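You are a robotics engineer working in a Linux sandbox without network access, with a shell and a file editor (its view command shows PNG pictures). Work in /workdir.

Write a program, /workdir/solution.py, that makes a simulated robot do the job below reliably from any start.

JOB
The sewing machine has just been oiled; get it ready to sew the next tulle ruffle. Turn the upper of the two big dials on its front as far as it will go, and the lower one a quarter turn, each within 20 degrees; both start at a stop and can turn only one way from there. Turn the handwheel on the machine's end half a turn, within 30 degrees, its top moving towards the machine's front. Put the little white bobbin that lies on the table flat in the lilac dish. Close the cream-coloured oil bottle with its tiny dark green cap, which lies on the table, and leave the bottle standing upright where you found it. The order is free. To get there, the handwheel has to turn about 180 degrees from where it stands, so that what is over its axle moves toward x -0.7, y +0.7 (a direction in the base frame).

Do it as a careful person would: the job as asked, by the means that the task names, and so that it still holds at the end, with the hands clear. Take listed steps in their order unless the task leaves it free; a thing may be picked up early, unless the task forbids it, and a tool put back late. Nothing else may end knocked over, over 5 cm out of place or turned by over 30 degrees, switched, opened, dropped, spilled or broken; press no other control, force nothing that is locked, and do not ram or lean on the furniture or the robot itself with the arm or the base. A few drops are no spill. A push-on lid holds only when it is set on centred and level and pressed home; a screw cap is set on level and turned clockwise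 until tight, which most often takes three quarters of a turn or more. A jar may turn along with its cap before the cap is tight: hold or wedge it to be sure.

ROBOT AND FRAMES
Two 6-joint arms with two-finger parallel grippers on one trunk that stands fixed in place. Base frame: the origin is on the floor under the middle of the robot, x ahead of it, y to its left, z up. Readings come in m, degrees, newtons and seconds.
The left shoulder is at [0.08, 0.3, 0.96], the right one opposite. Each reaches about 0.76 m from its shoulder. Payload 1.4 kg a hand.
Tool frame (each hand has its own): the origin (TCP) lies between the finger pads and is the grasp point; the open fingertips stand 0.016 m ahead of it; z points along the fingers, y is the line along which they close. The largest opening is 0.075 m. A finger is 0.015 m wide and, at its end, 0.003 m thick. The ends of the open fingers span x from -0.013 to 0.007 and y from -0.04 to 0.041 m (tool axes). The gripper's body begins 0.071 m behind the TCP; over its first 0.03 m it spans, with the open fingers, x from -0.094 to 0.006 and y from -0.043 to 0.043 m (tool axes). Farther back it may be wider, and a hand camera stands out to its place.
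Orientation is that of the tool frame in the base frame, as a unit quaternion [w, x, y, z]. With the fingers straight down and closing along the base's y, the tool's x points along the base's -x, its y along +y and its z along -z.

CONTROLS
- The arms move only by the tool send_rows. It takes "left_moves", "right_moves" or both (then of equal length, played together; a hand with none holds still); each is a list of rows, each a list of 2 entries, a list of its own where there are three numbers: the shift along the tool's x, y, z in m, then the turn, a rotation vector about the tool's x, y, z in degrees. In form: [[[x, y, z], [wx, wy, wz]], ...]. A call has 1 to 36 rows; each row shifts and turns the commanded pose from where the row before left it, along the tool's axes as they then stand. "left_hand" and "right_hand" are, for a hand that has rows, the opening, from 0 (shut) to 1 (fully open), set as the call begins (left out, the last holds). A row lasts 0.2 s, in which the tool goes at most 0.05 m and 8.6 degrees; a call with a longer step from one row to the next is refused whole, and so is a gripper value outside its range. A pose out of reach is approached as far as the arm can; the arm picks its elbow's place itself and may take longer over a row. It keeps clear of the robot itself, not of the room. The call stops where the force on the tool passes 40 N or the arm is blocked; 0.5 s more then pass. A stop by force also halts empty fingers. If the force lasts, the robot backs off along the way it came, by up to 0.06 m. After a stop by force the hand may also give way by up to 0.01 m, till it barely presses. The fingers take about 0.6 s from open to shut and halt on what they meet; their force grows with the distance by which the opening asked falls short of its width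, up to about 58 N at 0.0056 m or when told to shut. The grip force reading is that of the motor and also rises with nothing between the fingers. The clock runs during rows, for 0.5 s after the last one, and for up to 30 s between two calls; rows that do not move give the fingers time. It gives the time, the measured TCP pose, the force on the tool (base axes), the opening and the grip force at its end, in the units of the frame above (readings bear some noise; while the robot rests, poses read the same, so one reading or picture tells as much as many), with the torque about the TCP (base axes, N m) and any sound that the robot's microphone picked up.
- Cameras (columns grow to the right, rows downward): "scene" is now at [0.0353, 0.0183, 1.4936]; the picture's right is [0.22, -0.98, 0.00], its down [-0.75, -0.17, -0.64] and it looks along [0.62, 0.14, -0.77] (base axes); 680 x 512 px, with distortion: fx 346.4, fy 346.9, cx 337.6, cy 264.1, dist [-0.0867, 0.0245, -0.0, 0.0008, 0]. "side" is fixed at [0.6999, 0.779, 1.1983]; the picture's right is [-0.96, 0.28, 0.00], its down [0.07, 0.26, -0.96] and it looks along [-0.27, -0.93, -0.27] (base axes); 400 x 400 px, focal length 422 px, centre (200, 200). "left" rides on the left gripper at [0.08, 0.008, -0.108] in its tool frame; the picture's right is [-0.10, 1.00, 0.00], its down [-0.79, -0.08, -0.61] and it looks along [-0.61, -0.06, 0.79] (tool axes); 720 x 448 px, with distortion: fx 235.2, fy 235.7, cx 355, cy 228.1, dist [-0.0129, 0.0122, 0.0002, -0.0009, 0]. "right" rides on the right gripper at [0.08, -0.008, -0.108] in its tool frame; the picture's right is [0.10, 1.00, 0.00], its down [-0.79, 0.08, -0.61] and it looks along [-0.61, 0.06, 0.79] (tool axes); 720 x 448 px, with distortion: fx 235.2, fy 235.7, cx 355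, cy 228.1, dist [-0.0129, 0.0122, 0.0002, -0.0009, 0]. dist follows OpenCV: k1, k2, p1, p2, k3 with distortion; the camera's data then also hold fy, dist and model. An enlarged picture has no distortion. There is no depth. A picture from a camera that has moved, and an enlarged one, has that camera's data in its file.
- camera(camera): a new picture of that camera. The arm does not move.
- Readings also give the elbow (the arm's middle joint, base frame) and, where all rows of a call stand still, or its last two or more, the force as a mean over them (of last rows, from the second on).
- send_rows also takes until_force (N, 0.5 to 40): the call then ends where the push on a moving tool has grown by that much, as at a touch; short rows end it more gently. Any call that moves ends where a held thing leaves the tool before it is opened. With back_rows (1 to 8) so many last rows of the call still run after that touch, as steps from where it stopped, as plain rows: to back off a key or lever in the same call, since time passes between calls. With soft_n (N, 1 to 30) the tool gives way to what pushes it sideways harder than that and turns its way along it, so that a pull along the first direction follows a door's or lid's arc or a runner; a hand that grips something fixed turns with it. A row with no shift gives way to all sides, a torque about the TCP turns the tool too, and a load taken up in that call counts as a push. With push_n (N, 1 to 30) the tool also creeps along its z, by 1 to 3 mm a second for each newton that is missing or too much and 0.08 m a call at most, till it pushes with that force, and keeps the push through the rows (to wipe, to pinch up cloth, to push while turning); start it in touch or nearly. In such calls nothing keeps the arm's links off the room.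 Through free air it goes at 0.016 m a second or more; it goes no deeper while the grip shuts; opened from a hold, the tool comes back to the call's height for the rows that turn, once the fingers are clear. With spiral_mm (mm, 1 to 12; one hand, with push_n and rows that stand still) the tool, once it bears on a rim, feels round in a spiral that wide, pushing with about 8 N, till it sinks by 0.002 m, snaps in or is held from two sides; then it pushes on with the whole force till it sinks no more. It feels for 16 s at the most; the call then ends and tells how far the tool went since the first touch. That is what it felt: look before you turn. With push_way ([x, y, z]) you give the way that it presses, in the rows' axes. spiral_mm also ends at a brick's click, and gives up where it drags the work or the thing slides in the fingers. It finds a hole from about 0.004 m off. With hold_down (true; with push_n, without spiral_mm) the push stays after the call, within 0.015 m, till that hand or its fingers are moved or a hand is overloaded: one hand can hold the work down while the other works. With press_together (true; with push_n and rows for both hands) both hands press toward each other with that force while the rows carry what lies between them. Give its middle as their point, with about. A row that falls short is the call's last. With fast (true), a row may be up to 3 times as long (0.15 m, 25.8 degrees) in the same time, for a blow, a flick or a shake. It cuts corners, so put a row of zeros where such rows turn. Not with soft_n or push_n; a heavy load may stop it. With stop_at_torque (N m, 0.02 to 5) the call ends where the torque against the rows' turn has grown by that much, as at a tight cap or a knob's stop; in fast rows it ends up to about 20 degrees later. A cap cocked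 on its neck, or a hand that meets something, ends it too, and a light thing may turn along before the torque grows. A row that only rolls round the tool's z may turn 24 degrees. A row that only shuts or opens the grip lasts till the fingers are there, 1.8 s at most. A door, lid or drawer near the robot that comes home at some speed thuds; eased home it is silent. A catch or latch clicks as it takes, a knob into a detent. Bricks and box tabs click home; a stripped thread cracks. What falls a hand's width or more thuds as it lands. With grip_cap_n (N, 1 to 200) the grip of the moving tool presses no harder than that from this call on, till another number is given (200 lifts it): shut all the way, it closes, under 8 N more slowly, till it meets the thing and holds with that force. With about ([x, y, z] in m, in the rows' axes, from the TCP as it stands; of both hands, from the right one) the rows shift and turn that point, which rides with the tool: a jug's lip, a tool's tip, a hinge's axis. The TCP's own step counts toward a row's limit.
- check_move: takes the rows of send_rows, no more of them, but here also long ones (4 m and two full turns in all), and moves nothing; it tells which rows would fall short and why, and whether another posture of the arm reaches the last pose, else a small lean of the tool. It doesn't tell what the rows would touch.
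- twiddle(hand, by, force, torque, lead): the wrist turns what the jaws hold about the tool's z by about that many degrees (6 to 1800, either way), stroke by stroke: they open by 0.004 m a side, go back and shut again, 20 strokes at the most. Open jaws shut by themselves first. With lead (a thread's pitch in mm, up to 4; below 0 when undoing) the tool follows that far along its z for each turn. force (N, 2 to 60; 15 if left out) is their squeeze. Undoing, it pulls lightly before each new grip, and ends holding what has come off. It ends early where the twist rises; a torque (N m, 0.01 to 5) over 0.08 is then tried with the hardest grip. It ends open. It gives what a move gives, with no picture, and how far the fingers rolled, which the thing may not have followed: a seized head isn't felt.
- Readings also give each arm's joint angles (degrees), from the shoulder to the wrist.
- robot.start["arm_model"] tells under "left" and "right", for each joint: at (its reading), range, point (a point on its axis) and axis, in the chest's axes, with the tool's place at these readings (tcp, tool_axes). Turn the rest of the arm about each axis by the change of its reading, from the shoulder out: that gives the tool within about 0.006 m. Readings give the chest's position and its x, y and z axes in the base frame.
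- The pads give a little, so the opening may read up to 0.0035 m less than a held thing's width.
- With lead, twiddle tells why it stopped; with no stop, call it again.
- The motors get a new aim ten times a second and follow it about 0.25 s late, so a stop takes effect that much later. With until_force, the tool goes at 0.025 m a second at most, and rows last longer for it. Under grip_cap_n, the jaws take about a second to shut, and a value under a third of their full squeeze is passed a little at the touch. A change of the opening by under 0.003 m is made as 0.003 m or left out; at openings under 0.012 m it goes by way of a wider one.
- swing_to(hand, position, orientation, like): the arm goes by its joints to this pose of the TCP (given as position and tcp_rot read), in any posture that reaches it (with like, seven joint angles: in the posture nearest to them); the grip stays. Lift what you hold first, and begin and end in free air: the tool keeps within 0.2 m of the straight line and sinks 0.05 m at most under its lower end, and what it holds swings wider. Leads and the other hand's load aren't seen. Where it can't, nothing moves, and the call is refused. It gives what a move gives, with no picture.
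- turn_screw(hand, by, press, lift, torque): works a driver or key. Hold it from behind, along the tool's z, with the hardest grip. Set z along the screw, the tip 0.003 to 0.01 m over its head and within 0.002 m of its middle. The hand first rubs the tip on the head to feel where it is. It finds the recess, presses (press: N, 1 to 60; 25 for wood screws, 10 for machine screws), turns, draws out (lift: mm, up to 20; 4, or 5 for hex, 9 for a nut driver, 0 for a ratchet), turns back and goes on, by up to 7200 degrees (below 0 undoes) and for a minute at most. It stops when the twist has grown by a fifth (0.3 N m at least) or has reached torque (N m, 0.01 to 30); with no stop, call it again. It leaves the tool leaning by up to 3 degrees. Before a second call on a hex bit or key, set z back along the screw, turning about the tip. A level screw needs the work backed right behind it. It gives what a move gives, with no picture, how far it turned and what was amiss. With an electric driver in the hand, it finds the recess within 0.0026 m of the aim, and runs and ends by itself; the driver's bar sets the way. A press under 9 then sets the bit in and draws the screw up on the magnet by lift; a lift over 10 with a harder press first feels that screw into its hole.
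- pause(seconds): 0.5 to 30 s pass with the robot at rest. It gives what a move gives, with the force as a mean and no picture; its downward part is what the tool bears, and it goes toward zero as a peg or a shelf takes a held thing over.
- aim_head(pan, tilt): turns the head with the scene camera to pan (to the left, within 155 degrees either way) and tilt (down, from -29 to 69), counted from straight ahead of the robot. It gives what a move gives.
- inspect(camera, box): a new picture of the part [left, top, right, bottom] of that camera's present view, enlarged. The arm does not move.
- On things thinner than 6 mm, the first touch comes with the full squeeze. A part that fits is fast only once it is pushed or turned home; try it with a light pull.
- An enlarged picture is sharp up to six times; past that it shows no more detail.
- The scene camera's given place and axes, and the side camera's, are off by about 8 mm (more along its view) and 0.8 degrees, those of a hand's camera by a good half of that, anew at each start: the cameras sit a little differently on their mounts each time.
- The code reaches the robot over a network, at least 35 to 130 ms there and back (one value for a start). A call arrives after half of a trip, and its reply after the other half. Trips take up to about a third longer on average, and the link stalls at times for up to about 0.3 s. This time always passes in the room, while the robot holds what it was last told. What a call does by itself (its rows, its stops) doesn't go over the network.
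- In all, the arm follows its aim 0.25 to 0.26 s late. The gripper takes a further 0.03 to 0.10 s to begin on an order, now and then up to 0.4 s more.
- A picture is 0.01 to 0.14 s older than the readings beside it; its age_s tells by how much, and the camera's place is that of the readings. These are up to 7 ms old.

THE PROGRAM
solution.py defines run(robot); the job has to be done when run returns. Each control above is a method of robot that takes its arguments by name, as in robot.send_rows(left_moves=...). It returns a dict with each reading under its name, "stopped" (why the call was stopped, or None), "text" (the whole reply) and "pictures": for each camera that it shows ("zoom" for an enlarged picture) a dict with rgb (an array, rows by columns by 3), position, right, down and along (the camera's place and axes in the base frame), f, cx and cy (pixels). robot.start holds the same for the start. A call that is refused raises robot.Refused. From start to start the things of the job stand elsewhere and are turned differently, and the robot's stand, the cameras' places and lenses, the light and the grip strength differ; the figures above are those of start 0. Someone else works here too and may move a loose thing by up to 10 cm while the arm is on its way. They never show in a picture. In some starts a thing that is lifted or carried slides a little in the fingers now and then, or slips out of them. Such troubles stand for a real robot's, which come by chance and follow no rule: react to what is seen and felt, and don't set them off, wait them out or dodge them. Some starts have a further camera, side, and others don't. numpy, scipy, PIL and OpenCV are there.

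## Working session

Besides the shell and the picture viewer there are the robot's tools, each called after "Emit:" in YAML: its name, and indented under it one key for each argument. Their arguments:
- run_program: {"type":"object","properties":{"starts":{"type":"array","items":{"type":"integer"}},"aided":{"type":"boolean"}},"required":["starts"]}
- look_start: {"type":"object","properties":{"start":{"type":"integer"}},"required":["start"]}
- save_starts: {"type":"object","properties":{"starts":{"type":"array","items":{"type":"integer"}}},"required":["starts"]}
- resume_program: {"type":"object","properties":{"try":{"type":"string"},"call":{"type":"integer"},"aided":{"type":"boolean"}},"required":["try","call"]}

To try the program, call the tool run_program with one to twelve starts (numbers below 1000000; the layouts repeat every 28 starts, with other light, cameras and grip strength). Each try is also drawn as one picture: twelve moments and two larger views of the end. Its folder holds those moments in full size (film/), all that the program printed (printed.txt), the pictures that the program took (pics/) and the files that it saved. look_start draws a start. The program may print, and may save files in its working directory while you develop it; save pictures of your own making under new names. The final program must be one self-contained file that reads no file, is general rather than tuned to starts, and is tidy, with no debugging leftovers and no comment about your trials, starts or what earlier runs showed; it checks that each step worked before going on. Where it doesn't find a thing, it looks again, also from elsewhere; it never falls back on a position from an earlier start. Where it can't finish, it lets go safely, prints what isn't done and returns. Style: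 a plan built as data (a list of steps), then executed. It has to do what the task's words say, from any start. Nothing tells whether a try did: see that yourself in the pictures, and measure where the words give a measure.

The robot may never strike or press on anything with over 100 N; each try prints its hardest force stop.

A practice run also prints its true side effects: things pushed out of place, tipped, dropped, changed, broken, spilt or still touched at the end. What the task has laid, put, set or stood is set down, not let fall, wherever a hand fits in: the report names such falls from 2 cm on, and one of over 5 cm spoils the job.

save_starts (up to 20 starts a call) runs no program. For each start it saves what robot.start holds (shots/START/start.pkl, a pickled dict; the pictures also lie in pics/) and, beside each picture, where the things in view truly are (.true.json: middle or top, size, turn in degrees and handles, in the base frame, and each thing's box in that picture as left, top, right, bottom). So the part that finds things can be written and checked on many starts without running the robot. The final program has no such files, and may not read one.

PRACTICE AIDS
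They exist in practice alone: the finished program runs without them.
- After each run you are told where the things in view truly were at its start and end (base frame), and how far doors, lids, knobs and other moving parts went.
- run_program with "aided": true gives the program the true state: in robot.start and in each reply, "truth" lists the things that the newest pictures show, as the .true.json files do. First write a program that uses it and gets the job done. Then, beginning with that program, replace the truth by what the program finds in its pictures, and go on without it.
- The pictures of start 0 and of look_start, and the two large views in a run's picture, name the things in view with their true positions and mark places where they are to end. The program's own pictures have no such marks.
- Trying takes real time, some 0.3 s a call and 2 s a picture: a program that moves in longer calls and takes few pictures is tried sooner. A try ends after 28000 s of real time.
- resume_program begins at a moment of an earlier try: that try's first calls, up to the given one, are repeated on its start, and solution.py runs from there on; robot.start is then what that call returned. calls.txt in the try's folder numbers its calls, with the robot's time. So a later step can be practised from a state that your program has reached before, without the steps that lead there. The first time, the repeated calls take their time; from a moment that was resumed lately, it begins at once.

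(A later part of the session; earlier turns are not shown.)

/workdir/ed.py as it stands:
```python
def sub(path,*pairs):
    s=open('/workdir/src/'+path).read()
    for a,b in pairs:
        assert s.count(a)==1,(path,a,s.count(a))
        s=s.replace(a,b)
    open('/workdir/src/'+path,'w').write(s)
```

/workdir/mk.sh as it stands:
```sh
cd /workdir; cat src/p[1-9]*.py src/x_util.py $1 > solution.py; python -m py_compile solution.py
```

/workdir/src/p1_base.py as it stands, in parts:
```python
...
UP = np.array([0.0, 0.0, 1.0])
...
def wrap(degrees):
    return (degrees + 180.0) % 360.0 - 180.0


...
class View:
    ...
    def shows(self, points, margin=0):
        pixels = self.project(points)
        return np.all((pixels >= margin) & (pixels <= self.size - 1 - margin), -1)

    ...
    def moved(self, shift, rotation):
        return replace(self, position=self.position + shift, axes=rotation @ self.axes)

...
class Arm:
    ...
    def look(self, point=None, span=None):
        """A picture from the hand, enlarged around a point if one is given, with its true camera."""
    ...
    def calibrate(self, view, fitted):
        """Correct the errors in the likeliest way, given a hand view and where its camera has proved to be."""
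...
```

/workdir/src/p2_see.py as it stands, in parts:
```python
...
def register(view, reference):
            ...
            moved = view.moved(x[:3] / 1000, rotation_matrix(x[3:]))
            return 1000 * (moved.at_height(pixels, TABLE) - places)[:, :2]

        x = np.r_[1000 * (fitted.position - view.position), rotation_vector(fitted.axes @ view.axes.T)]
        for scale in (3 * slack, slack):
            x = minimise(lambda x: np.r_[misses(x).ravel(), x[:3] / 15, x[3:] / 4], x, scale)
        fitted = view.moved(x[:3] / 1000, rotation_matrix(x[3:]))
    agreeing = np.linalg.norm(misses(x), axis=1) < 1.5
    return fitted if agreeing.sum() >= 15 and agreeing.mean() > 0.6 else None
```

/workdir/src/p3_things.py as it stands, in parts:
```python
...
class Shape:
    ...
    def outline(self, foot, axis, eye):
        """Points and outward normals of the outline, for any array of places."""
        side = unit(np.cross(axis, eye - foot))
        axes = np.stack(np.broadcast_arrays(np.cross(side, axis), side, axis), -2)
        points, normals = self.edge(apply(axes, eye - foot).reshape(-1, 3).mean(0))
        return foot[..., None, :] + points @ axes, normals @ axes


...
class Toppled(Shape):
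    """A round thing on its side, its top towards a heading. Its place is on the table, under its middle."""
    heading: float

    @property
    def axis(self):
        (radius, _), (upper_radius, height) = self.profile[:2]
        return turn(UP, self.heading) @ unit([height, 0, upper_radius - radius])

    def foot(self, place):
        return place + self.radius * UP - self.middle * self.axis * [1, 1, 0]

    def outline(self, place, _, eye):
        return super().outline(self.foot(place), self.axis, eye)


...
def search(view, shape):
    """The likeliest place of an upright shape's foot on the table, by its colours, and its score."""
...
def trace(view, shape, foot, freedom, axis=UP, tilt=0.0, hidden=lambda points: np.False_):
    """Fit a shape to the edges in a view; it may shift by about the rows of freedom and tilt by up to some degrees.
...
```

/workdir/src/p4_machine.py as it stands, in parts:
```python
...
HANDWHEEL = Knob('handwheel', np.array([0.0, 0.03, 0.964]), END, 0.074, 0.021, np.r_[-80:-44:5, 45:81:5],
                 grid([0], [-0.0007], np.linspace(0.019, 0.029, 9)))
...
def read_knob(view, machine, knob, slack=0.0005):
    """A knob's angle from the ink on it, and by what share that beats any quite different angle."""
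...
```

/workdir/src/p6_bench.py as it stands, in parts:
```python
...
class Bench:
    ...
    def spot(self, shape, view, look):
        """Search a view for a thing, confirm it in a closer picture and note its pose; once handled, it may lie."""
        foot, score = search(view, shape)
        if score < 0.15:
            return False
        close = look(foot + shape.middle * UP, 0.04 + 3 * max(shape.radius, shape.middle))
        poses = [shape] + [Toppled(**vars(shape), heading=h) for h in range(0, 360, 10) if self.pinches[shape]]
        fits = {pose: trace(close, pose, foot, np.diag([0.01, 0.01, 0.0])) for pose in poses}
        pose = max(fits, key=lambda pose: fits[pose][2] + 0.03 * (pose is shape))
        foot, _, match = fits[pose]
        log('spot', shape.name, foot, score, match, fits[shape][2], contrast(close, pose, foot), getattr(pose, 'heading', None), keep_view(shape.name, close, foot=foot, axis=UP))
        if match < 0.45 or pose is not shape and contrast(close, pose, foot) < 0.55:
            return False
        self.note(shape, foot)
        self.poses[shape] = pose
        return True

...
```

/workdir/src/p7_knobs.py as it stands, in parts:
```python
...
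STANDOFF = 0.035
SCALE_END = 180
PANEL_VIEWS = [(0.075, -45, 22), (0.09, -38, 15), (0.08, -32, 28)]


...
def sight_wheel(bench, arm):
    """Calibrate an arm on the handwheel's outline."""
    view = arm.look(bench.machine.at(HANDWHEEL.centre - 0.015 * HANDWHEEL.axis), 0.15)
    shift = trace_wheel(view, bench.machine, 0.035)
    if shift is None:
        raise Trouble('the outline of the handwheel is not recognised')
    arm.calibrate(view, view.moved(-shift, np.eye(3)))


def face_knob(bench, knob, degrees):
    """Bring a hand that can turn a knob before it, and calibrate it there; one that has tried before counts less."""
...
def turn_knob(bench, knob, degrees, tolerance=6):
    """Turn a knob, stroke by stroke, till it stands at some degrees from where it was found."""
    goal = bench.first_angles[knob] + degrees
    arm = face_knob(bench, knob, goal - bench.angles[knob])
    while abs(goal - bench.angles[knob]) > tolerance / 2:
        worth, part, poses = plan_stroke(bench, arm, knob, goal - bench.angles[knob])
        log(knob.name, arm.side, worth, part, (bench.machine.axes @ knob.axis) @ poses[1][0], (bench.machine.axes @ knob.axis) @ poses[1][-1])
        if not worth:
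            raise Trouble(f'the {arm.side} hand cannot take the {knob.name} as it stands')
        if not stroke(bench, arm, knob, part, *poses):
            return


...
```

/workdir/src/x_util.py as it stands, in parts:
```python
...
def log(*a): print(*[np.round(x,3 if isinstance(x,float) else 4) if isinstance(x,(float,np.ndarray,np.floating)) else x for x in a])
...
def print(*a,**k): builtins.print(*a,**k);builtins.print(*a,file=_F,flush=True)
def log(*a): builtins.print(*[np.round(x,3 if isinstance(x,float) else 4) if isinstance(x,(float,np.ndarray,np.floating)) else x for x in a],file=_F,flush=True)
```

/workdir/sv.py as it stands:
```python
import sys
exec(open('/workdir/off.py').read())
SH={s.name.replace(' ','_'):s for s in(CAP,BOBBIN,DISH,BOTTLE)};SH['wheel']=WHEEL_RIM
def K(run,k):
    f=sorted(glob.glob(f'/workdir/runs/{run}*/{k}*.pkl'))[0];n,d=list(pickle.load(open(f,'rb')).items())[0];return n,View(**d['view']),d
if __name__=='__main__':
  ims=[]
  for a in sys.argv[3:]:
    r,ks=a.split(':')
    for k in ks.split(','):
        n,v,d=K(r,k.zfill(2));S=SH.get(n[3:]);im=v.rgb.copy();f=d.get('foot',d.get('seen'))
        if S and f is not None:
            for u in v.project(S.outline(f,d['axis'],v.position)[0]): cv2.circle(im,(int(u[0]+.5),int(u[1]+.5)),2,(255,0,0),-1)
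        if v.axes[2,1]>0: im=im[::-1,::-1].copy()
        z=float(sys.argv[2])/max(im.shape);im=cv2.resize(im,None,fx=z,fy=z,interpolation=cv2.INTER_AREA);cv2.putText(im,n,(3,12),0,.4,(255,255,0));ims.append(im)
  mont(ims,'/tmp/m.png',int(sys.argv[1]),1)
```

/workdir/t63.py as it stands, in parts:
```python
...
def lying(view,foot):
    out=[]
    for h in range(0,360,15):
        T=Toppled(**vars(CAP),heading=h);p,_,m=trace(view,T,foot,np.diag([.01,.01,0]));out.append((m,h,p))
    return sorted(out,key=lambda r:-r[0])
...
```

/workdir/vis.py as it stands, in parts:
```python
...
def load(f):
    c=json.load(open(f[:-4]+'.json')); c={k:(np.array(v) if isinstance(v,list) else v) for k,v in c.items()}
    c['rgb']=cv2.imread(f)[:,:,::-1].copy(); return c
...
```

```bash
cd /workdir && python - <<'EOF'
from ed import sub
sub('p3_things.py',
("""    heading: float

    @property
    def axis(self):""", """    heading: float

    @classmethod
    def all_ways(cls, shape):
        telltale = shape.colours[0], shape.radius / 3, shape.radius
        return [cls(shape.name, shape.colours, shape.profile, (telltale,), heading) for heading in range(0, 360, 10)]

    @property
    def axis(self):"""))
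sub('p6_bench.py',
("""        foot, score = search(view, shape)
        if score < 0.15:
            return False
        close = look(foot + shape.middle * UP, 0.04 + 3 * max(shape.radius, shape.middle))
        poses = [shape] + [Toppled(**vars(shape), heading=h) for h in range(0, 360, 10) if self.pinches[shape]]
        fits = {pose: trace(close, pose, foot, np.diag([0.01, 0.01, 0.0])) for pose in poses}
""", """        lying = Toppled.all_ways(shape) if self.pinches[shape] else []
        foot, score = max((search(view, pose) for pose in [shape] + lying[::12]), key=lambda found: found[1])
        if score < 0.15:
            return False
        close = look(foot + shape.middle * UP, 0.04 + 3 * max(shape.radius, shape.middle))
        fits = {pose: trace(close, pose, foot, np.diag([0.01, 0.01, 0.0])) for pose in [shape] + lying}
"""))
sub('p7_knobs.py',
('''    """Calibrate an arm on the handwheel's outline."""''', '''    """Calibrate an arm on the handwheel's outline, and move the wheel's reckoned angle towards what its mark shows."""'''),
("""    arm.calibrate(view, view.moved(-shift, np.eye(3)))

""", """    fitted = view.moved(-shift, np.eye(3))
    arm.calibrate(view, fitted)
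    angle, margin = read_knob(fitted, bench.machine, HANDWHEEL, 0.001)
    log(' mark', angle, margin, bench.angles.get(HANDWHEEL))
    if HANDWHEEL in bench.angles and margin > 0.5 and abs(wrap(angle - bench.angles[HANDWHEEL])) < 30:
        bench.angles[HANDWHEEL] += wrap(angle - bench.angles[HANDWHEEL]) / 2

"""),
("""    arm = face_knob(bench, knob, goal - bench.angles[knob])
    while abs(goal - bench.angles[knob]) > tolerance / 2:
""", """    way = np.sign(goal - bench.angles[knob])
    arm = face_knob(bench, knob, goal - bench.angles[knob])
    for _ in range(MOST_STROKES):
        if way * (goal - bench.angles[knob]) <= tolerance / 2:
            return
"""),
("SCALE_END = 180\n", "SCALE_END = 180\nMOST_STROKES = 25\n"))
EOF
grep -n "def face_knob" -A24 src/p7_knobs.py
```

```text
89:def face_knob(bench, knob, degrees):
90-    """Bring a hand that can turn a knob before it, and calibrate it there; one that has tried before counts less."""
91-    def merit(arm):
92-        return plan_stroke(bench, arm, knob, degrees)[0] - 10 * bench.visits[arm, knob]
93-
94-    for arm in sorted(bench.arms, key=merit, reverse=True):
95-        bench.visits[arm, knob] += 1
96-        try:
97-            arm.grip(FULL_OPENING)
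98-            if knob in DIALS:
99-                sight_panel(bench, arm)
100-            else:
101-                axes = np.array([pointing(heading, dip) for heading in (15, 0, 30, -15, -30) for dip in (20, 35)])
102-                bench.visit(arm, bench.machine.at(knob.centre) - np.array([[[0.09]], [[0.12]]]) * axes[..., 2], axes)
103-                sight_wheel(bench, arm)
104-            if plan_stroke(bench, arm, knob, degrees)[0]:
105-                return arm
106-        except Trouble as trouble:
107-            print(f'{knob.name}: {trouble}')
108-        bench.park()
109-    raise Trouble(f'no hand can take the {knob.name}')
110-
111-
112-def read_angle(machine, knob, look):
113-    """A knob's angle in a new picture, or None if the ink on it is not recognised."""
```

```bash
cd /workdir && python - <<'EOF'
from ed import sub
sub('p7_knobs.py',
('''    """Calibrate an arm on the handwheel's outline, and move the wheel's reckoned angle towards what its mark shows."""''', '''    """Calibrate an arm on the handwheel's outline; returns the view with its corrected camera."""'''),
("""    angle, margin = read_knob(fitted, bench.machine, HANDWHEEL, 0.001)
    log(' mark', angle, margin, bench.angles.get(HANDWHEEL))
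    if HANDWHEEL in bench.angles and margin > 0.5 and abs(wrap(angle - bench.angles[HANDWHEEL])) < 30:
        bench.angles[HANDWHEEL] += wrap(angle - bench.angles[HANDWHEEL]) / 2

""", '''    return fitted


def track_wheel(bench, view):
    """Move the handwheel's reckoned angle towards what its mark shows, so that the strokes' errors do not add up."""
    angle, margin = read_knob(view, bench.machine, HANDWHEEL, 0.001)
    drift = wrap(angle - bench.angles[HANDWHEEL])
    log(' mark', angle, margin, bench.angles[HANDWHEEL])
    if margin > 0.5 and abs(drift) < 30:
        bench.angles[HANDWHEEL] += drift / 2

'''),
("""        sight_wheel(bench, arm)
        if arm.stretch""", """        track_wheel(bench, sight_wheel(bench, arm))
        if arm.stretch"""))
EOF
sh mk.sh /dev/null
```

```text
(no output)
```

Emit:
run_program:
  starts: [471208,612040]

```text
start 471208: the program ran to its end; ended at 559 s after 335 calls; force stops 0; side effects: none; picture: runs/049_start471208/film.png
truly, at the start (base frame, m): stitch length dial middle [0.772, 0.103, 0.971], turned to 0.0 degrees (shut 0.0, open 180.0); stitch pattern dial middle [0.77, 0.101, 0.873], turned to 0.0 degrees (shut 0.0, open 180.0); handwheel middle [0.769, -0.012, 0.964], turned to 0.0 degrees (shut 0.0, open 360.0); wound bobbin middle [0.327, 0.046, 0.756], turned -137.0 degrees; lilac dish top [0.412, 0.149, 0.754], turned -35.0 degrees; machine oil bottle middle [0.43, -0.007, 0.818], turned -85.0 degrees; lilac dish middle [0.412, 0.149, 0.761], turned -35.0 degrees; starch spray bottle middle [0.627, -0.172, 0.865], turned 173.0 degrees; starch spray trigger middle [0.63, -0.15, 0.94], turned to -0.0 degrees (shut 0.0, open 22.0); gathered tulle ruffle middle [0.681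, 0.338, 0.78], its own corners [[0.586, 0.308, 0.751], [0.715, 0.427, 0.786], [0.722, 0.435, 0.812], [0.605, 0.328, 0.816]], 44% lying open; starch spray bottle middle [0.709, -0.169, 0.865], turned 177.0 degrees; sewing machine plug middle [0.272, 0.06, 0.668], turned -45.0 degrees; starch spray trigger middle [0.71, -0.148, 0.94], turned to -0.0 degrees (shut 0.0, open 22.0); oil bottle cap middle [0.665, -0.085, 0.757], turned -135.0 degrees; flowered saucer middle [0.639, 0.029, 0.764], turned -135.0 degrees; power switch middle [0.746, 0.027, 0.861], turned to 14.0 degrees (shut -14.0, open 14.0)
truly, at the end (base frame, m): stitch length dial middle [0.772, 0.103, 0.971], turned to 179.9 degrees (shut 0.0, open 180.0); stitch pattern dial middle [0.77, 0.101, 0.873], turned to 90.0 degrees (shut 0.0, open 180.0); handwheel middle [0.769, -0.012, 0.964], turned to 184.0 degrees (shut 0.0, open 360.0); wound bobbin middle [0.41, 0.15, 0.76], turned -99.0 degrees; lilac dish top [0.412, 0.149, 0.754], turned -35.0 degrees; machine oil bottle middle [0.426, -0.009, 0.818], turned -86.0 degrees; starch spray trigger middle [0.63, -0.15, 0.94], turned to -0.0 degrees (shut 0.0, open 22.0); starch spray bottle middle [0.627, -0.172, 0.865], turned 173.0 degrees; starch spray trigger middle [0.71, -0.148, 0.94], turned to -0.0 degrees (shut 0.0, open 22.0); oil bottle cap middle [0.426, -0.009, 0.883], turned -78.0 degrees; starch spray bottle middle [0.709, -0.169, 0.865], turned 177.0 degrees
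truly, parts that move: stitch length dial turns from 0 (shut) to 180 (open) degrees: 0 at the start, 0 to 179.9 on the way, 179.9 at the end; stitch pattern dial turns from 0 (shut) to 180 (open) degrees: 0 at the start, 0 to 90.4 on the way, 90 at the end; handwheel turns from 0 (shut) to 360 (open) degrees: 0 at the start, 0 to 207.9 on the way, 184 at the end; starch spray trigger turns from 0 (shut) to 22 (open) degrees: -0 at the start, -0 to -0 on the way, -0 at the end; starch spray trigger turns from 0 (shut) to 22 (open) degrees: -0 at the start, -0 to -0 on the way, -0 at the end; power switch turns from -14 (shut) to 14 (open) degrees: 14 at the start, 14 to 14 on the way, 14 at the end; speed slider slides from 22 (shut) to 44 (open) mm: 22 at the start, 22 to 22 on the way, 22 at the end; bobbin winder slides from 0 (shut) to 8 (open) mm: 0 at the start, 0 to 0 on the way, 0 at the end

start 612040: the program ran to its end; ended at 866 s after 509 calls; force stops 0; side effects: oil bottle/cap tipped; picture: runs/049_start612040/film.png
truly, at the start (base frame, m): stitch length dial middle [0.772, 0.103, 0.971], turned to 0.0 degrees (shut 0.0, open 180.0); stitch pattern dial middle [0.77, 0.101, 0.873], turned to 0.0 degrees (shut 0.0, open 180.0); handwheel middle [0.769, -0.012, 0.964], turned to 0.0 degrees (shut 0.0, open 360.0); wound bobbin middle [0.494, 0.068, 0.756], turned 160.0 degrees; lilac dish top [0.464, 0.165, 0.754], turned 23.0 degrees; machine oil bottle middle [0.425, -0.018, 0.818], turned -140.0 degrees; lilac dish middle [0.464, 0.165, 0.761], turned 23.0 degrees; starch spray bottle middle [0.627, -0.172, 0.865], turned 173.0 degrees; starch spray trigger middle [0.63, -0.15, 0.94], turned to -0.0 degrees (shut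 0.0, open 22.0); gathered tulle ruffle middle [0.681, 0.338, 0.78], its own corners [[0.586, 0.308, 0.751], [0.715, 0.427, 0.786], [0.722, 0.435, 0.812], [0.605, 0.328, 0.816]], 44% lying open; starch spray bottle middle [0.709, -0.169, 0.865], turned 177.0 degrees; starch spray trigger middle [0.71, -0.148, 0.94], turned to -0.0 degrees (shut 0.0, open 22.0); sewing machine plug middle [0.272, 0.06, 0.668], turned -45.0 degrees; oil bottle cap middle [0.665, -0.085, 0.757], turned -135.0 degrees; flowered saucer middle [0.639, 0.029, 0.764], turned -135.0 degrees; power switch middle [0.746, 0.027, 0.861], turned to 14.0 degrees (shut -14.0, open 14.0)
truly, at the end (base frame, m): stitch length dial middle [0.772, 0.103, 0.971], turned to 180.0 degrees (shut 0.0, open 180.0); stitch pattern dial middle [0.77, 0.101, 0.873], turned to 90.0 degrees (shut 0.0, open 180.0); handwheel middle [0.769, -0.012, 0.964], turned to 182.1 degrees (shut 0.0, open 360.0); wound bobbin middle [0.463, 0.163, 0.76], turned 171.0 degrees; lilac dish top [0.464, 0.165, 0.754], turned 23.0 degrees; machine oil bottle middle [0.425, -0.017, 0.818], turned -139.0 degrees; starch spray trigger middle [0.63, -0.15, 0.94], turned to -0.0 degrees (shut 0.0, open 22.0); starch spray bottle middle [0.627, -0.172, 0.865], turned 173.0 degrees; starch spray trigger middle [0.71, -0.148, 0.94], turned to -0.0 degrees (shut 0.0, open 22.0); oil bottle cap middle [0.248, 0.355, 0.755], turned 54.0 degrees; starch spray bottle middle [0.709, -0.169, 0.865], turned 177.0 degrees; tulle roll middle [0.615, -0.742, 1.22], turned -135.0 degrees
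truly, parts that move: stitch length dial turns from 0 (shut) to 180 (open) degrees: 0 at the start, 0 to 180 on the way, 180 at the end; stitch pattern dial turns from 0 (shut) to 180 (open) degrees: 0 at the start, 0 to 90.5 on the way, 90 at the end; handwheel turns from 0 (shut) to 360 (open) degrees: 0 at the start, 0 to 182.1 on the way, 182.1 at the end; starch spray trigger turns from 0 (shut) to 22 (open) degrees: -0 at the start, -0 to -0 on the way, -0 at the end; starch spray trigger turns from 0 (shut) to 22 (open) degrees: -0 at the start, -0 to -0 on the way, -0 at the end; power switch turns from -14 (shut) to 14 (open) degrees: 14 at the start, 14 to 14 on the way, 14 at the end; speed slider slides from 22 (shut) to 44 (open) mm: 22 at the start, 22 to 22 on the way, 22 at the end; bobbin winder slides from 0 (shut) to 8 (open) mm: 0 at the start, 0 to 0 on the way, 0 at the end
close the oil bottle: the cap is not where it was
close the oil bottle: the cap is nowhere to be seen
close the oil bottle: the cap is not where it was
close the oil bottle: the cap is not where it was
close the oil bottle: the cap is not where it was
close the oil bottle: the cap is not where it was
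Not done: close the oil bottle.
```

```bash
cd /workdir && grep -n "handwheel\| mark\|^read" runs/049_start471208/log.txt | cut -c1-170; echo; grep -n "handwheel\| mark" runs/049_start612040/log.txt | cut -c1-110 | head -40; n=$(grep -n "spot cap" runs/049_start612040/log.txt | head -1 | cut -d: -f1); tail -n +$n runs/049_start612040/log.txt | cut -c1-170 | head -120
```

```text
10:read [  0. 359.] [0.9661 1.     0.9474]
25:read [179.   0.] [0.9746 0.971  0.9649]
27:read [179. 359.] [0.9831 0.971  0.9474]
38:read [180.  89.] [0.9915 0.9565 1.    ]
41:read handwheel 3.0 0.814 04_read
43:handwheel right 234.875 45.0 [-0.7071 -0.     -0.7071] [-0.7071  0.     -0.7071]
45: mark 18.0 0.9065 3.0
50:handwheel right 231.01 45.0 [-0.766  -0.     -0.6428] [-0.766  -0.     -0.6428]
52: mark 43.0 0.8744 55.5
57:handwheel right 234.875 45.0 [-0.7071 -0.     -0.7071] [-0.7071 -0.     -0.7071]
59: mark 76.0 0.7702 94.25
64:handwheel right 231.701 45.0 [-0.766  -0.     -0.6428] [-0.766  -0.     -0.6428]
66: mark 128.0 0.7921 130.125
71:handwheel right 198.812 8.938 [-0.7071 -0.     -0.7071] [-0.7071 -0.     -0.7071]
73: mark 195.0 0.7272 174.062
80:read handwheel 208.0 0.9112 12_read
82:handwheel right 214.875 -25.0 [-0.7071 -0.     -0.7071] [-0.7071 -0.     -0.7071]
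84: mark 196.0 0.4508 208.0
91:read handwheel 183.0 0.8686 16_read
151:read [180.  90.] [0.9915 0.971  0.9825]
153:read [180.  90.] [0.9915 0.971  0.9825]
156:read handwheel 183.0 0.8774 51_read

41:read handwheel 3.0 0.815 04_read
43:handwheel left 202.368 15.0 [ 0.766   0.     -0.6428] [ 0.766  -0.     -0.6428]
45: mark 0.0 0.9858 3.0
50:handwheel left 198.479 20.0 [ 0.766   0.     -0.6428] [ 0.766   0.     -0.6428]
52: mark 19.0 0.9863 16.5
57:handwheel left 202.012 15.0 [ 0.766   0.     -0.6428] [ 0.766   0.     -0.6428]
59: mark 44.0 0.9864 37.75
64:handwheel left 203.342 20.0 [ 0.766  -0.     -0.6428] [ 0.766  -0.     -0.6428]
66: mark 62.0 0.9865 55.875
71:handwheel left 199.275 15.0 [ 0.766  -0.     -0.6428] [ 0.766  -0.     -0.6428]
73: mark 89.0 0.984 78.938
78:handwheel left 195.805 15.0 [ 0.766  -0.     -0.6428] [ 0.766   0.     -0.6428]
80: mark 108.0 0.9867 98.969
85:handwheel left 200.922 15.0 [ 0.766   0.     -0.6428] [ 0.766   0.     -0.6428]
87: mark 130.0 0.974 118.484
92:handwheel left 200.818 15.0 [ 0.766  -0.     -0.6428] [ 0.766   0.     -0.6428]
94: mark 148.0 0.9873 139.242
99:handwheel left 201.089 15.0 [ 0.766   0.     -0.6428] [ 0.766  -0.     -0.6428]
101: mark 167.0 0.9867 158.621
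108:read handwheel 181.0 0.8697 16_read
214:read handwheel 180.0 0.8748 82_read
spot cap [ 0.691  -0.0894  0.75  ] 0.803 0.713 0.713 0.8768 None 34_cap
carry cap right 42 0.011 [-0.6666  0.0583 -0.7431] [-0.0635  0.0056  0.0288]
  fit cap [-12.9  -3.    4.7] 0.72 35_cap
  fit cap [-0.6 -0.5  0.5] 0.661 36_cap
 low [-1.9  1.2  1.7]
 settled [1.5 0.5 1.7] [ 3.7  1.7 -0.9]
  fit cap [-1.2  3.   0.9] 0.565 37_cap
 gripped [ 6.9  0.  14.7] 0.012
  fit oil bottle [-6.1 -1.1  7.5] 0.799 38_oil_bottle
 held [ 6.9  0.  14.7] [ 7.7 -0.  14.8] 0.012 0.323 39_cap
  fit oil bottle [-0.3  0.2 -1. ] 0.77 40_oil_bottle
 held [ 7.7 -0.  14.8] [ 8.1 -0.1 14.2] 0.012 0.279 41_cap
  fit oil bottle [ 0.  -1.8 -0.4] 0.763 42_oil_bottle
 down [1.1 1.5 2.8] [-0.7  0.2  2.1] 
SOUND {} ['heard: thud, thud']
press right 90 0.022 [-0.2588  0.9659 -0.    ]
  fit cap [-24.    7.3  -7. ] 0.323 43_cap
close the oil bottle: the cap is not where it was
machine [0.9915 0.971  0.9825]
spot oil bottle [ 0.444  -0.0218  0.75  ] 0.864 0.77 0.77 0.869 None 44_oil_bottle
seated cap 0.184 45_cap
spot oil bottle [ 0.4439 -0.0219  0.75  ] 0.866 0.764 0.764 0.8707 None 46_oil_bottle
spot cap [0.5663 0.0082 0.75  ] 0.46 0.605 0.262 0.4434 200 47_cap
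spot cap [0.5663 0.0083 0.75  ] 0.544 0.61 0.225 0.4448 200 48_cap
spot cap [0.5663 0.0083 0.75  ] 0.447 0.609 0.265 0.4529 200 49_cap
spot cap [0.5663 0.0082 0.75  ] 0.458 0.624 0.216 0.4361 200 50_cap
spot cap [ 0.4366 -0.0373  0.75  ] 0.27 0.387 0.248 0.4075 320 51_cap
spot cap [ 0.4366 -0.0372  0.75  ] 0.281 0.39 0.265 0.4027 320 52_cap
spot cap [0.5556 0.0162 0.75  ] 0.461 0.541 0.128 0.504 200 53_cap
spot cap [ 0.4537 -0.0222  0.75  ] 0.421 0.33 0.168 0.1236 0 54_cap
spot cap [0.5609 0.0082 0.75  ] 0.374 0.551 0.141 0.5222 200 55_cap
spot cap [0.5628 0.0111 0.75  ] 0.579 0.364 0.093 0.4552 200 56_cap
spot cap [ 0.4445 -0.0338  0.75  ] 0.416 0.335 0.225 0.3988 350 57_cap
spot cap [0.5601 0.0022 0.75  ] 0.548 0.485 0.125 0.4008 200 58_cap
spot cap [0.5568 0.0032 0.75  ] 0.49 0.581 0.202 0.405 200 59_cap
close the oil bottle: the cap is nowhere to be seen
machine [0.9915 0.971  0.9825]
spot oil bottle [ 0.4439 -0.0219  0.75  ] 0.867 0.759 0.759 0.8713 None 60_oil_bottle
seated cap 0.194 61_cap
spot oil bottle [ 0.4439 -0.0219  0.75  ] 0.868 0.766 0.766 0.8683 None 62_oil_bottle
spot cap [0.5663 0.0083 0.75  ] 0.464 0.605 0.26 0.4451 200 63_cap
spot cap [0.5663 0.0082 0.75  ] 0.558 0.593 0.242 0.4499 200 64_cap
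spot cap [0.5663 0.0082 0.75  ] 0.469 0.611 0.268 0.4419 200 65_cap
spot cap [0.5663 0.0082 0.75  ] 0.471 0.607 0.254 0.4522 200 66_cap
spot cap [ 0.4366 -0.038   0.75  ] 0.27 0.375 0.254 0.3495 310 67_cap
spot cap [ 0.4364 -0.0372  0.75  ] 0.269 0.396 0.241 0.4057 320 68_cap
spot cap [0.5559 0.0162 0.75  ] 0.465 0.538 0.137 0.5528 200 69_cap
righting 200 90 65 65 [0.26 0.36 0.75] 0.007 0.024
carry cap left 65 0.007 [-0.4532  0.7849 -0.4226] [-0.0076  0.0131  0.0683]
  fit cap [ 0.9 -5.6  5.1] 0.595 70_cap
  fit cap [ 0.1 -0.4 -0. ] 0.574 71_cap
 low [0.8 0.7 2.8]
 settled [0.8 0.6 0.4] [-4.2  2.4  2.2]
  fit cap [-0.1 -0.5  0.2] 0.423 72_cap
 gripped [ 1.7  0.  12.8] 0.014
 over [-0.8  0.2  9.7] 
 touch [-0.8 -0.1  3. ] [-0.1  0.5  5.9] 
 left 
spot cap [0.2569 0.353  0.75  ] 0.545 0.667 0.215 0.5651 350 73_cap
righting 350 0 125 45 [0.26 0.36 0.75] 0.007 0.017
carry cap left 125 0.007 [-0.7698  0.2802  0.5736] [0.   0.   0.07]
  fit cap [ -3.3   4.9 -11.1] 0.347 74_cap
close the oil bottle: the cap is not where it was
machine [0.9915 0.971  0.9825]
spot oil bottle [ 0.4439 -0.0219  0.75  ] 0.869 0.763 0.763 0.8714 None 75_oil_bottle
seated cap 0.181 76_cap
spot oil bottle [ 0.4439 -0.0219  0.75  ] 0.867 0.76 0.76 0.87 None 77_oil_bottle
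spot cap [0.2569 0.3529 0.75  ] 0.573 0.649 0.223 0.573 350 78_cap
righting 350 0 125 45 [0.26 0.36 0.75] 0.007 0.017
carry cap left 125 0.007 [-0.7698  0.2802  0.5736] [0.   0.   0.07]
  fit cap [-3.3  5.1 -9.7] 0.384 79_cap
  fit cap [ 0.2 -0.4  0.5] 0.336 80_cap
close the oil bottle: the cap is not where it was
machine [0.9915 0.971  0.9825]
machine [0.9915 0.971  0.9825]
read [180.  89.] [0.9915 0.9855 0.9825]
machine [0.9915 0.971  0.9825]
read [180.  89.] [1.     0.9855 0.9825]
machine [0.9915 0.971  0.9825]
wheel [26.1 30.  27.7] 0.677 81_wheel
read handwheel 180.0 0.8748 82_read
machine [0.9915 0.971  0.9825]
spot dish [0.4787 0.1647 0.75  ] 0.851 0.799 0.799 0.8749 None 83_dish
seated bobbin 0.656 84_bobbin
machine [0.9915 0.971  0.9825]
spot oil bottle [ 0.4439 -0.0219  0.75  ] 0.868 0.766 0.766 0.8756 None 85_oil_bottle
seated cap 0.173 86_cap
spot oil bottle [ 0.4439 -0.0219  0.75  ] 0.871 0.762 0.762 0.8701 None 87_oil_bottle
spot cap [0.2569 0.353  0.75  ] 0.565 0.661 0.197 0.5616 350 88_cap
righting 350 0 125 45 [0.26 0.36 0.75] 0.007 0.017
carry cap left 125 0.007 [-0.7698  0.2802  0.5736] [0.   0.   0.07]
  fit cap [ -3.5   5.  -11.3] 0.357 89_cap
close the oil bottle: the cap is not where it was
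machine [0.9915 0.971  0.9825]
spot oil bottle [ 0.4439 -0.0219  0.75  ] 0.868 0.766 0.766 0.873 None 90_oil_bottle
seated cap 0.17 91_cap
spot oil bottle [ 0.4439 -0.0219  0.75  ] 0.872 0.764 0.764 0.8706 None 92_oil_bottle
spot cap [0.2569 0.353  0.75  ] 0.586 0.656 0.219 0.575 350 93_cap
righting 350 0 125 45 [0.26 0.36 0.75] 0.007 0.017
carry cap left 125 0.007 [-0.7698  0.2802  0.5736] [0.   0.   0.07]
  fit cap [ -3.4   5.3 -10. ] 0.349 94_cap
close the oil bottle: the cap is not where it was
machine [0.9915 0.971  0.9825]
Not done: close the oil bottle.
```

View /workdir/runs/049_start612040/film.png

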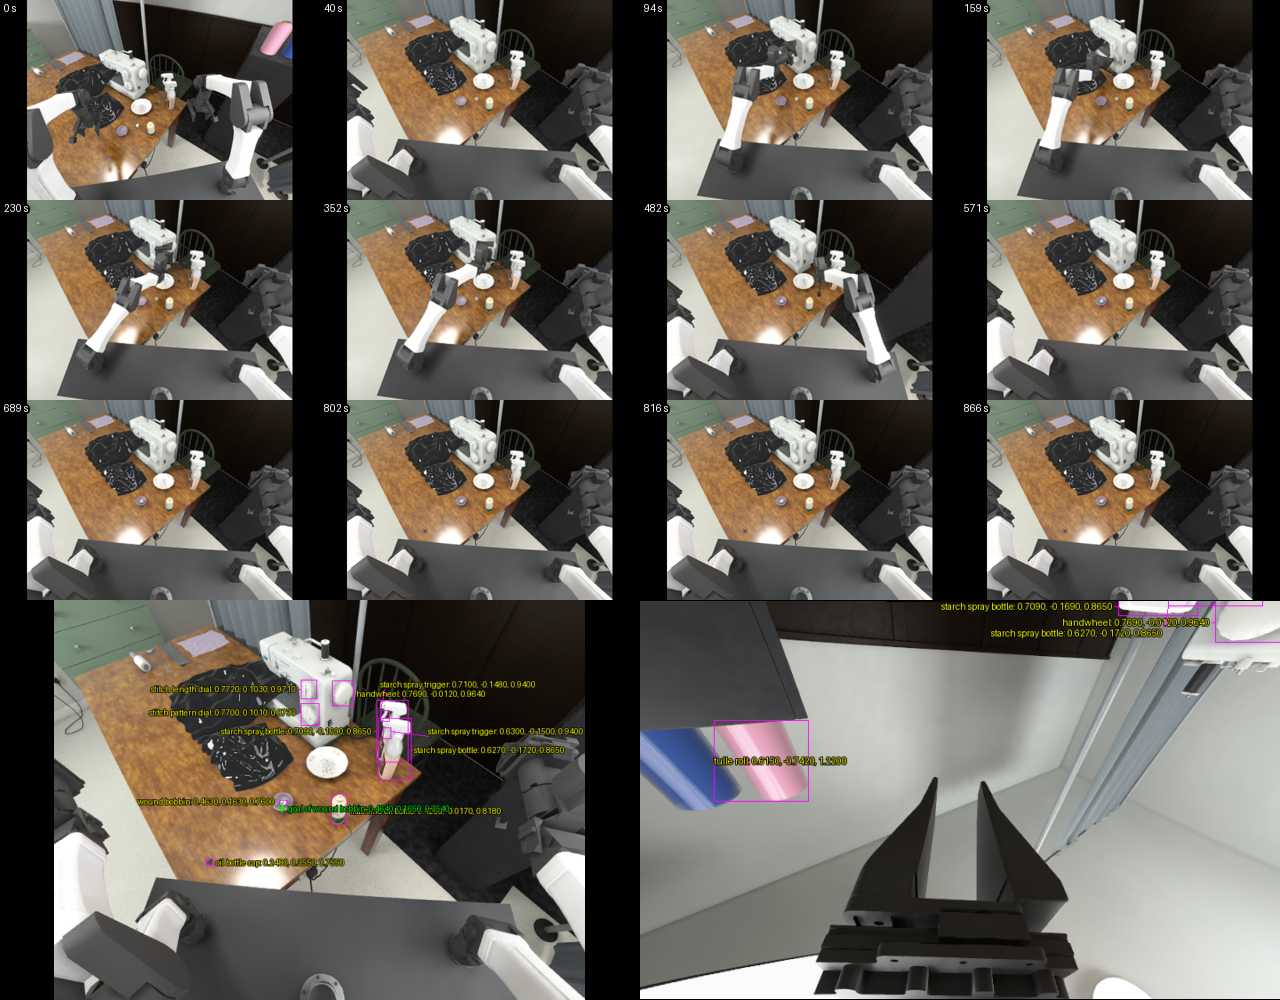

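```bash
cd /workdir && python sv.py 3 420 049_start612040:37,38,39,40,41,42,47,69,72,73,74,80 && cp /tmp/m.png /tmp/m2.png
```

```text
(no output)
```

View /tmp/m2.png

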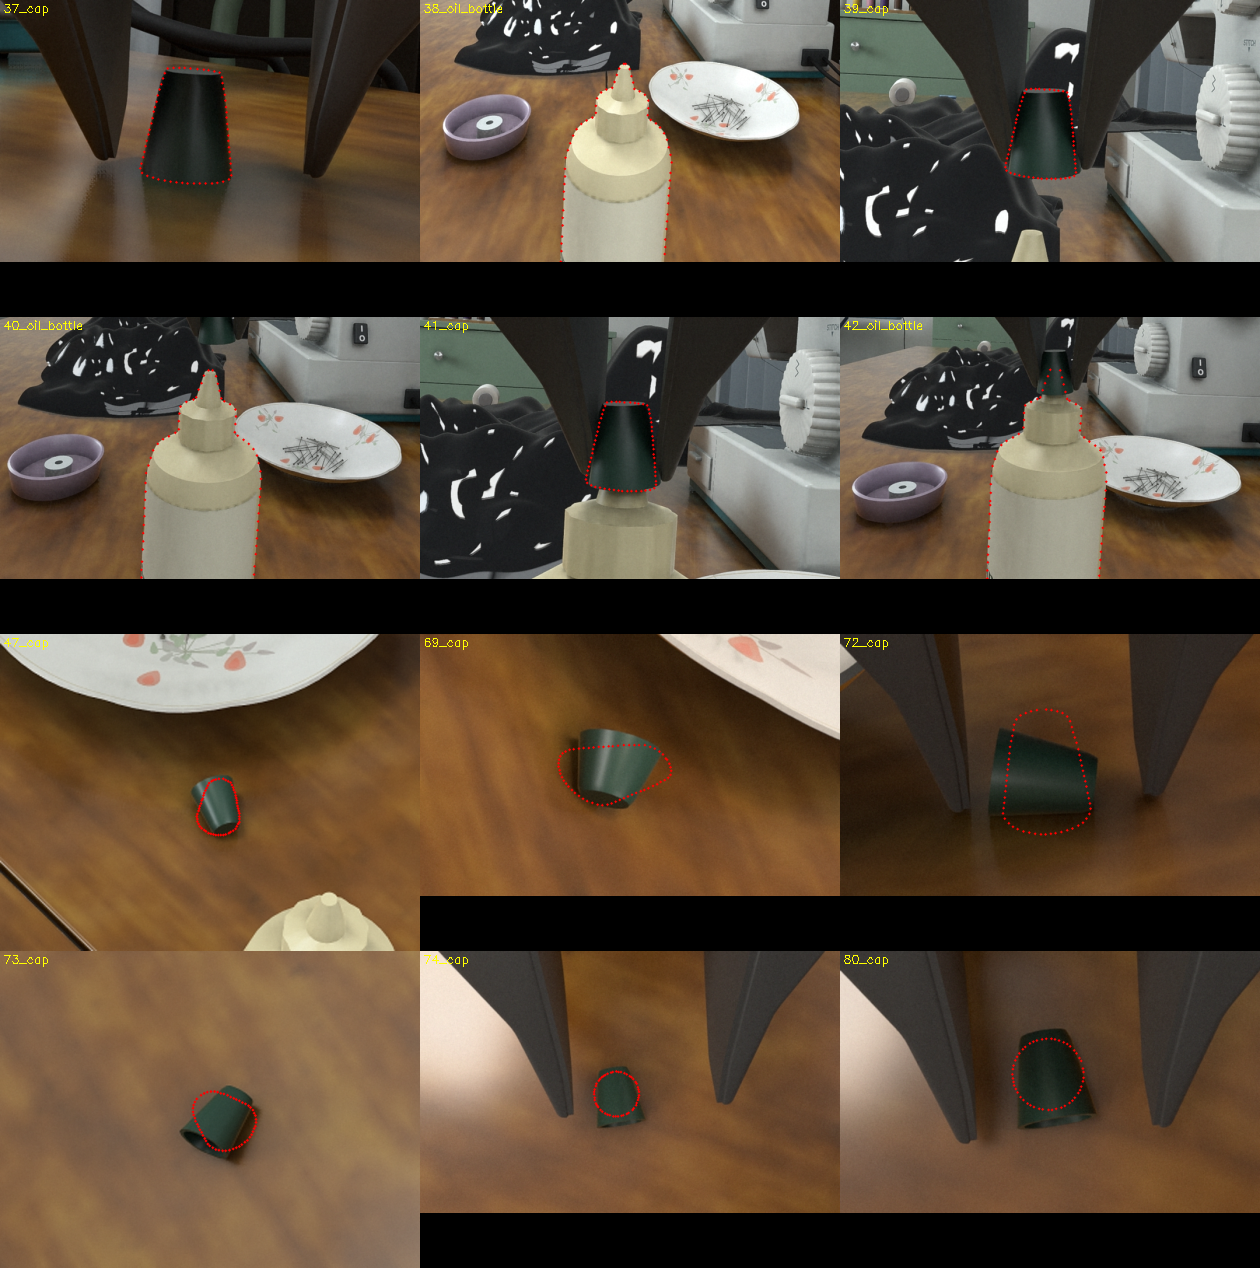

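```bash
cd /workdir && python - <<'EOF'
import pickle,numpy as np
L=pickle.load(open('runs/049_start612040/log.pkl','rb'))
calls=[l.split() for l in open('runs/049_start612040/calls.txt')]
print(' ; '.join(' '.join(c) for c in calls[255:300]))
print(len(L), sum(c[-1]=='send_rows' for c in calls))
EOF
cat exp4.py; ls exp*.py; grep -h "^spot cap\|^spot bobbin" runs/04[4-7]*/log.txt | awk '{print}' | cut -c1-90 | grep -v None | head -70
```

```text
256 433.4 s inspect ; 257 434.8 s send_rows ; 258 435.9 s send_rows ; 259 437.1 s send_rows ; 260 439.1 s send_rows ; 261 440.6 s send_rows ; 262 440.7 s inspect ; 263 440.8 s inspect ; 264 442.8 s send_rows ; 265 445.0 s send_rows ; 266 445.7 s swing_to ; 267 449.7 s send_rows ; 268 449.8 s camera ; 269 449.8 s inspect ; 270 453.6 s inspect ; 271 453.8 s inspect ; 272 454.1 s inspect ; 273 454.3 s camera ; 274 454.3 s inspect ; 275 457.7 s inspect ; 276 458.0 s inspect ; 277 458.3 s inspect ; 278 458.4 s inspect ; 279 458.7 s inspect ; 280 459.0 s inspect ; 281 460.0 s inspect ; 282 467.2 s send_rows ; 283 468.0 s swing_to ; 284 474.6 s send_rows ; 285 476.8 s send_rows ; 286 477.9 s send_rows ; 287 478.0 s inspect ; 288 482.0 s send_rows ; 289 482.1 s inspect ; 290 483.7 s send_rows ; 291 484.8 s send_rows ; 292 486.0 s send_rows ; 293 487.8 s send_rows ; 294 488.9 s send_rows ; 295 490.1 s send_rows ; 296 491.2 s send_rows ; 297 492.4 s send_rows ; 298 493.6 s send_rows ; 299 494.7 s send_rows ; 300 495.9 s send_rows
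240 240

def on_edge(b, rng):
    find_upright(b, BOBBIN)
    arm = b.arms[0]
    take = plan_pinch(b, arm, 44, BOBBIN, b.places[BOBBIN], 'table')
    b.pinches[BOBBIN].append(take)
    for _ in range(100):
        place = np.array([rng.uniform(0.26, 0.4), rng.uniform(0.15, 0.35), TABLE])
        leave = plan_pinch(b, arm, 130, BOBBIN, place, 'table', headings=[rng.uniform(-120, 120)])
        if leave.worth > 0 and b.room.distance(place, ('table', 'bobbin')) > 0.05: break
    log('DROP', take.worth, leave.worth, place)
    with picked_up(b, take, BOBBIN) as load:
        set_down(b, load, leave, place)
    b.park()
    log('DROPPED', truth_now(arm, 'wound bobbin'))

def run(robot):
    b = Bench(robot)
    clear_view(b); survey(b); b.look_around(); b.park()
    rng = np.random.default_rng(int(abs(robot.start['left_position'][0]) * 1e4))
    for _ in range(2):
        try:
            on_edge(b, rng)
        except Trouble as t:
            print('TROUBLE', t); b.park(); return
    print(work_at(b, PLAN[3], 1))
exp1.py
exp2.py
exp3.py
exp4.py
spot cap [0.3501 0.2236 0.75  ] 0.62 0.635 0.215 0.8601 60 13_cap
spot cap [0.3893 0.0297 0.75  ] 0.462 0.578 0.17 0.8394 270 11_cap
spot cap [0.4313 0.0254 0.75  ] 0.608 0.568 0.227 0.8312 340 20_cap
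spot cap [0.2639 0.3642 0.75  ] 0.748 0.676 0.49 0.8463 60 24_cap
spot cap [ 0.5953 -0.1066  0.75  ] 0.563 0.531 0.217 0.8026 120 35_cap
spot cap [ 0.5953 -0.1066  0.75  ] 0.484 0.524 0.214 0.8005 120 39_cap
spot cap [ 0.5953 -0.1066  0.75  ] 0.492 0.531 0.235 0.804 120 43_cap
spot cap [ 0.659  -0.3066  0.75  ] 0.323 0.356 0.311 0.0673 60 11_cap
spot cap [0.3644 0.0265 0.75  ] 0.617 0.648 0.186 0.8462 100 12_cap
spot cap [ 0.4884 -0.0994  0.75  ] 0.496 0.72 0.312 0.8616 160 21_cap
spot cap [0.4082 0.14   0.75  ] 0.69 0.635 0.3 0.8778 220 11_cap
spot cap [0.2979 0.393  0.75  ] 0.499 0.763 0.229 0.7744 290 15_cap
spot cap [ 0.4371 -0.0256  0.75  ] 0.575 0.815 0.297 0.8259 240 24_cap
spot cap [ 0.5905 -0.2393  0.75  ] 0.329 0.347 0.247 0.2282 220 35_cap
spot cap [ 0.5905 -0.2393  0.75  ] 0.364 0.331 0.252 0.2288 220 36_cap
spot cap [ 0.5905 -0.2393  0.75  ] 0.32 0.334 0.244 0.2279 220 37_cap
spot cap [ 0.7469 -0.0853  0.75  ] 0.296 0.265 0.143 0.2329 50 38_cap
spot cap [0.3481 0.0726 0.75  ] 0.241 0.425 0.217 0.3753 60 39_cap
spot cap [0.3482 0.0726 0.75  ] 0.236 0.446 0.177 0.3798 60 40_cap
spot cap [0.3438 0.0629 0.75  ] 0.313 0.4 0.122 0.4445 270 41_cap
spot cap [0.3762 0.0691 0.75  ] 0.413 0.351 0.238 0.2344 350 42_cap
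spot cap [ 0.6982 -0.1293  0.75  ] 0.231 0.463 0.378 0.3446 220 43_cap
spot cap [ 0.5906 -0.2393  0.75  ] 0.318 0.345 0.239 0.2268 220 47_cap
spot cap [ 0.5905 -0.2393  0.75  ] 0.375 0.332 0.213 0.2282 220 48_cap
spot cap [ 0.5906 -0.2393  0.75  ] 0.316 0.332 0.26 0.2268 220 49_cap
spot cap [ 0.7446 -0.0877  0.75  ] 0.3 0.256 0.149 0.2263 220 50_cap
spot cap [0.3481 0.0726 0.75  ] 0.239 0.424 0.22 0.3767 60 51_cap
spot cap [0.3482 0.0726 0.75  ] 0.237 0.445 0.159 0.3794 60 52_cap
spot cap [0.344  0.0652 0.75  ] 0.296 0.393 0.139 0.3963 260 53_cap
spot cap [0.3754 0.0694 0.75  ] 0.433 0.378 0.162 0.214 350 54_cap
spot cap [ 0.7094 -0.1188  0.75  ] 0.182 0.394 0.306 0.2987 230 55_cap
spot cap [ 0.7095 -0.109   0.75  ] 0.359 0.292 0.223 0.4015 50 57_cap
spot cap [ 0.4879 -0.2544  0.75  ] 0.4 0.358 0.248 0.2353 330 58_cap
spot cap [ 0.5906 -0.2393  0.75  ] 0.322 0.336 0.246 0.2275 220 62_cap
spot cap [ 0.5905 -0.2393  0.75  ] 0.378 0.333 0.199 0.2274 220 63_cap
spot cap [ 0.5905 -0.2393  0.75  ] 0.325 0.337 0.248 0.2277 220 64_cap
spot cap [ 0.7473 -0.085   0.75  ] 0.299 0.252 0.133 0.2317 50 65_cap
spot cap [0.3481 0.0726 0.75  ] 0.237 0.427 0.232 0.3748 60 66_cap
spot cap [0.3482 0.0726 0.75  ] 0.236 0.434 0.16 0.3797 60 67_cap
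spot cap [0.3448 0.0673 0.75  ] 0.298 0.401 0.135 0.3427 250 68_cap
spot cap [0.3764 0.0691 0.75  ] 0.411 0.36 0.142 0.2307 350 69_cap
spot cap [ 0.7093 -0.1186  0.75  ] 0.22 0.395 0.278 0.3082 230 70_cap
spot cap [ 0.7095 -0.1099  0.75  ] 0.349 0.327 0.219 0.3843 50 72_cap
spot cap [ 0.4897 -0.2563  0.75  ] 0.391 0.322 0.215 0.2335 330 73_cap
spot bobbin [0.6043 0.4105 0.75  ] 0.195 0.362 0.204 0.1057 100 08_bobbin
spot bobbin [ 0.5926 -0.194   0.75  ] 0.246 0.463 0.393 0.2525 250 09_bobbin
spot bobbin [0.606  0.3937 0.75  ] 0.217 0.352 0.196 0.0448 300 10_bobbin
spot bobbin [ 0.3946 -0.1166  0.75  ] 0.185 0.288 0.195 0.2249 70 11_bobbin
spot bobbin [ 0.3729 -0.0974  0.75  ] 0.203 0.23 0.16 0.1234 40 12_bobbin
spot bobbin [0.7897 0.38   0.75  ] 0.176 0.215 0.115 0.2057 50 13_bobbin
spot bobbin [ 0.4259 -0.0031  0.75  ] 0.24 0.168 0.101 0.1568 220 14_bobbin
spot bobbin [ 0.6477 -0.1732  0.75  ] 0.232 0.215 0.075 0.0634 260 15_bobbin
spot bobbin [ 0.6848 -0.1711  0.75  ] 0.244 0.361 0.177 0.2031 260 16_bobbin
spot bobbin [ 0.3824 -0.0282  0.75  ] 0.211 0.316 0.263 0.0833 350 17_bobbin
```

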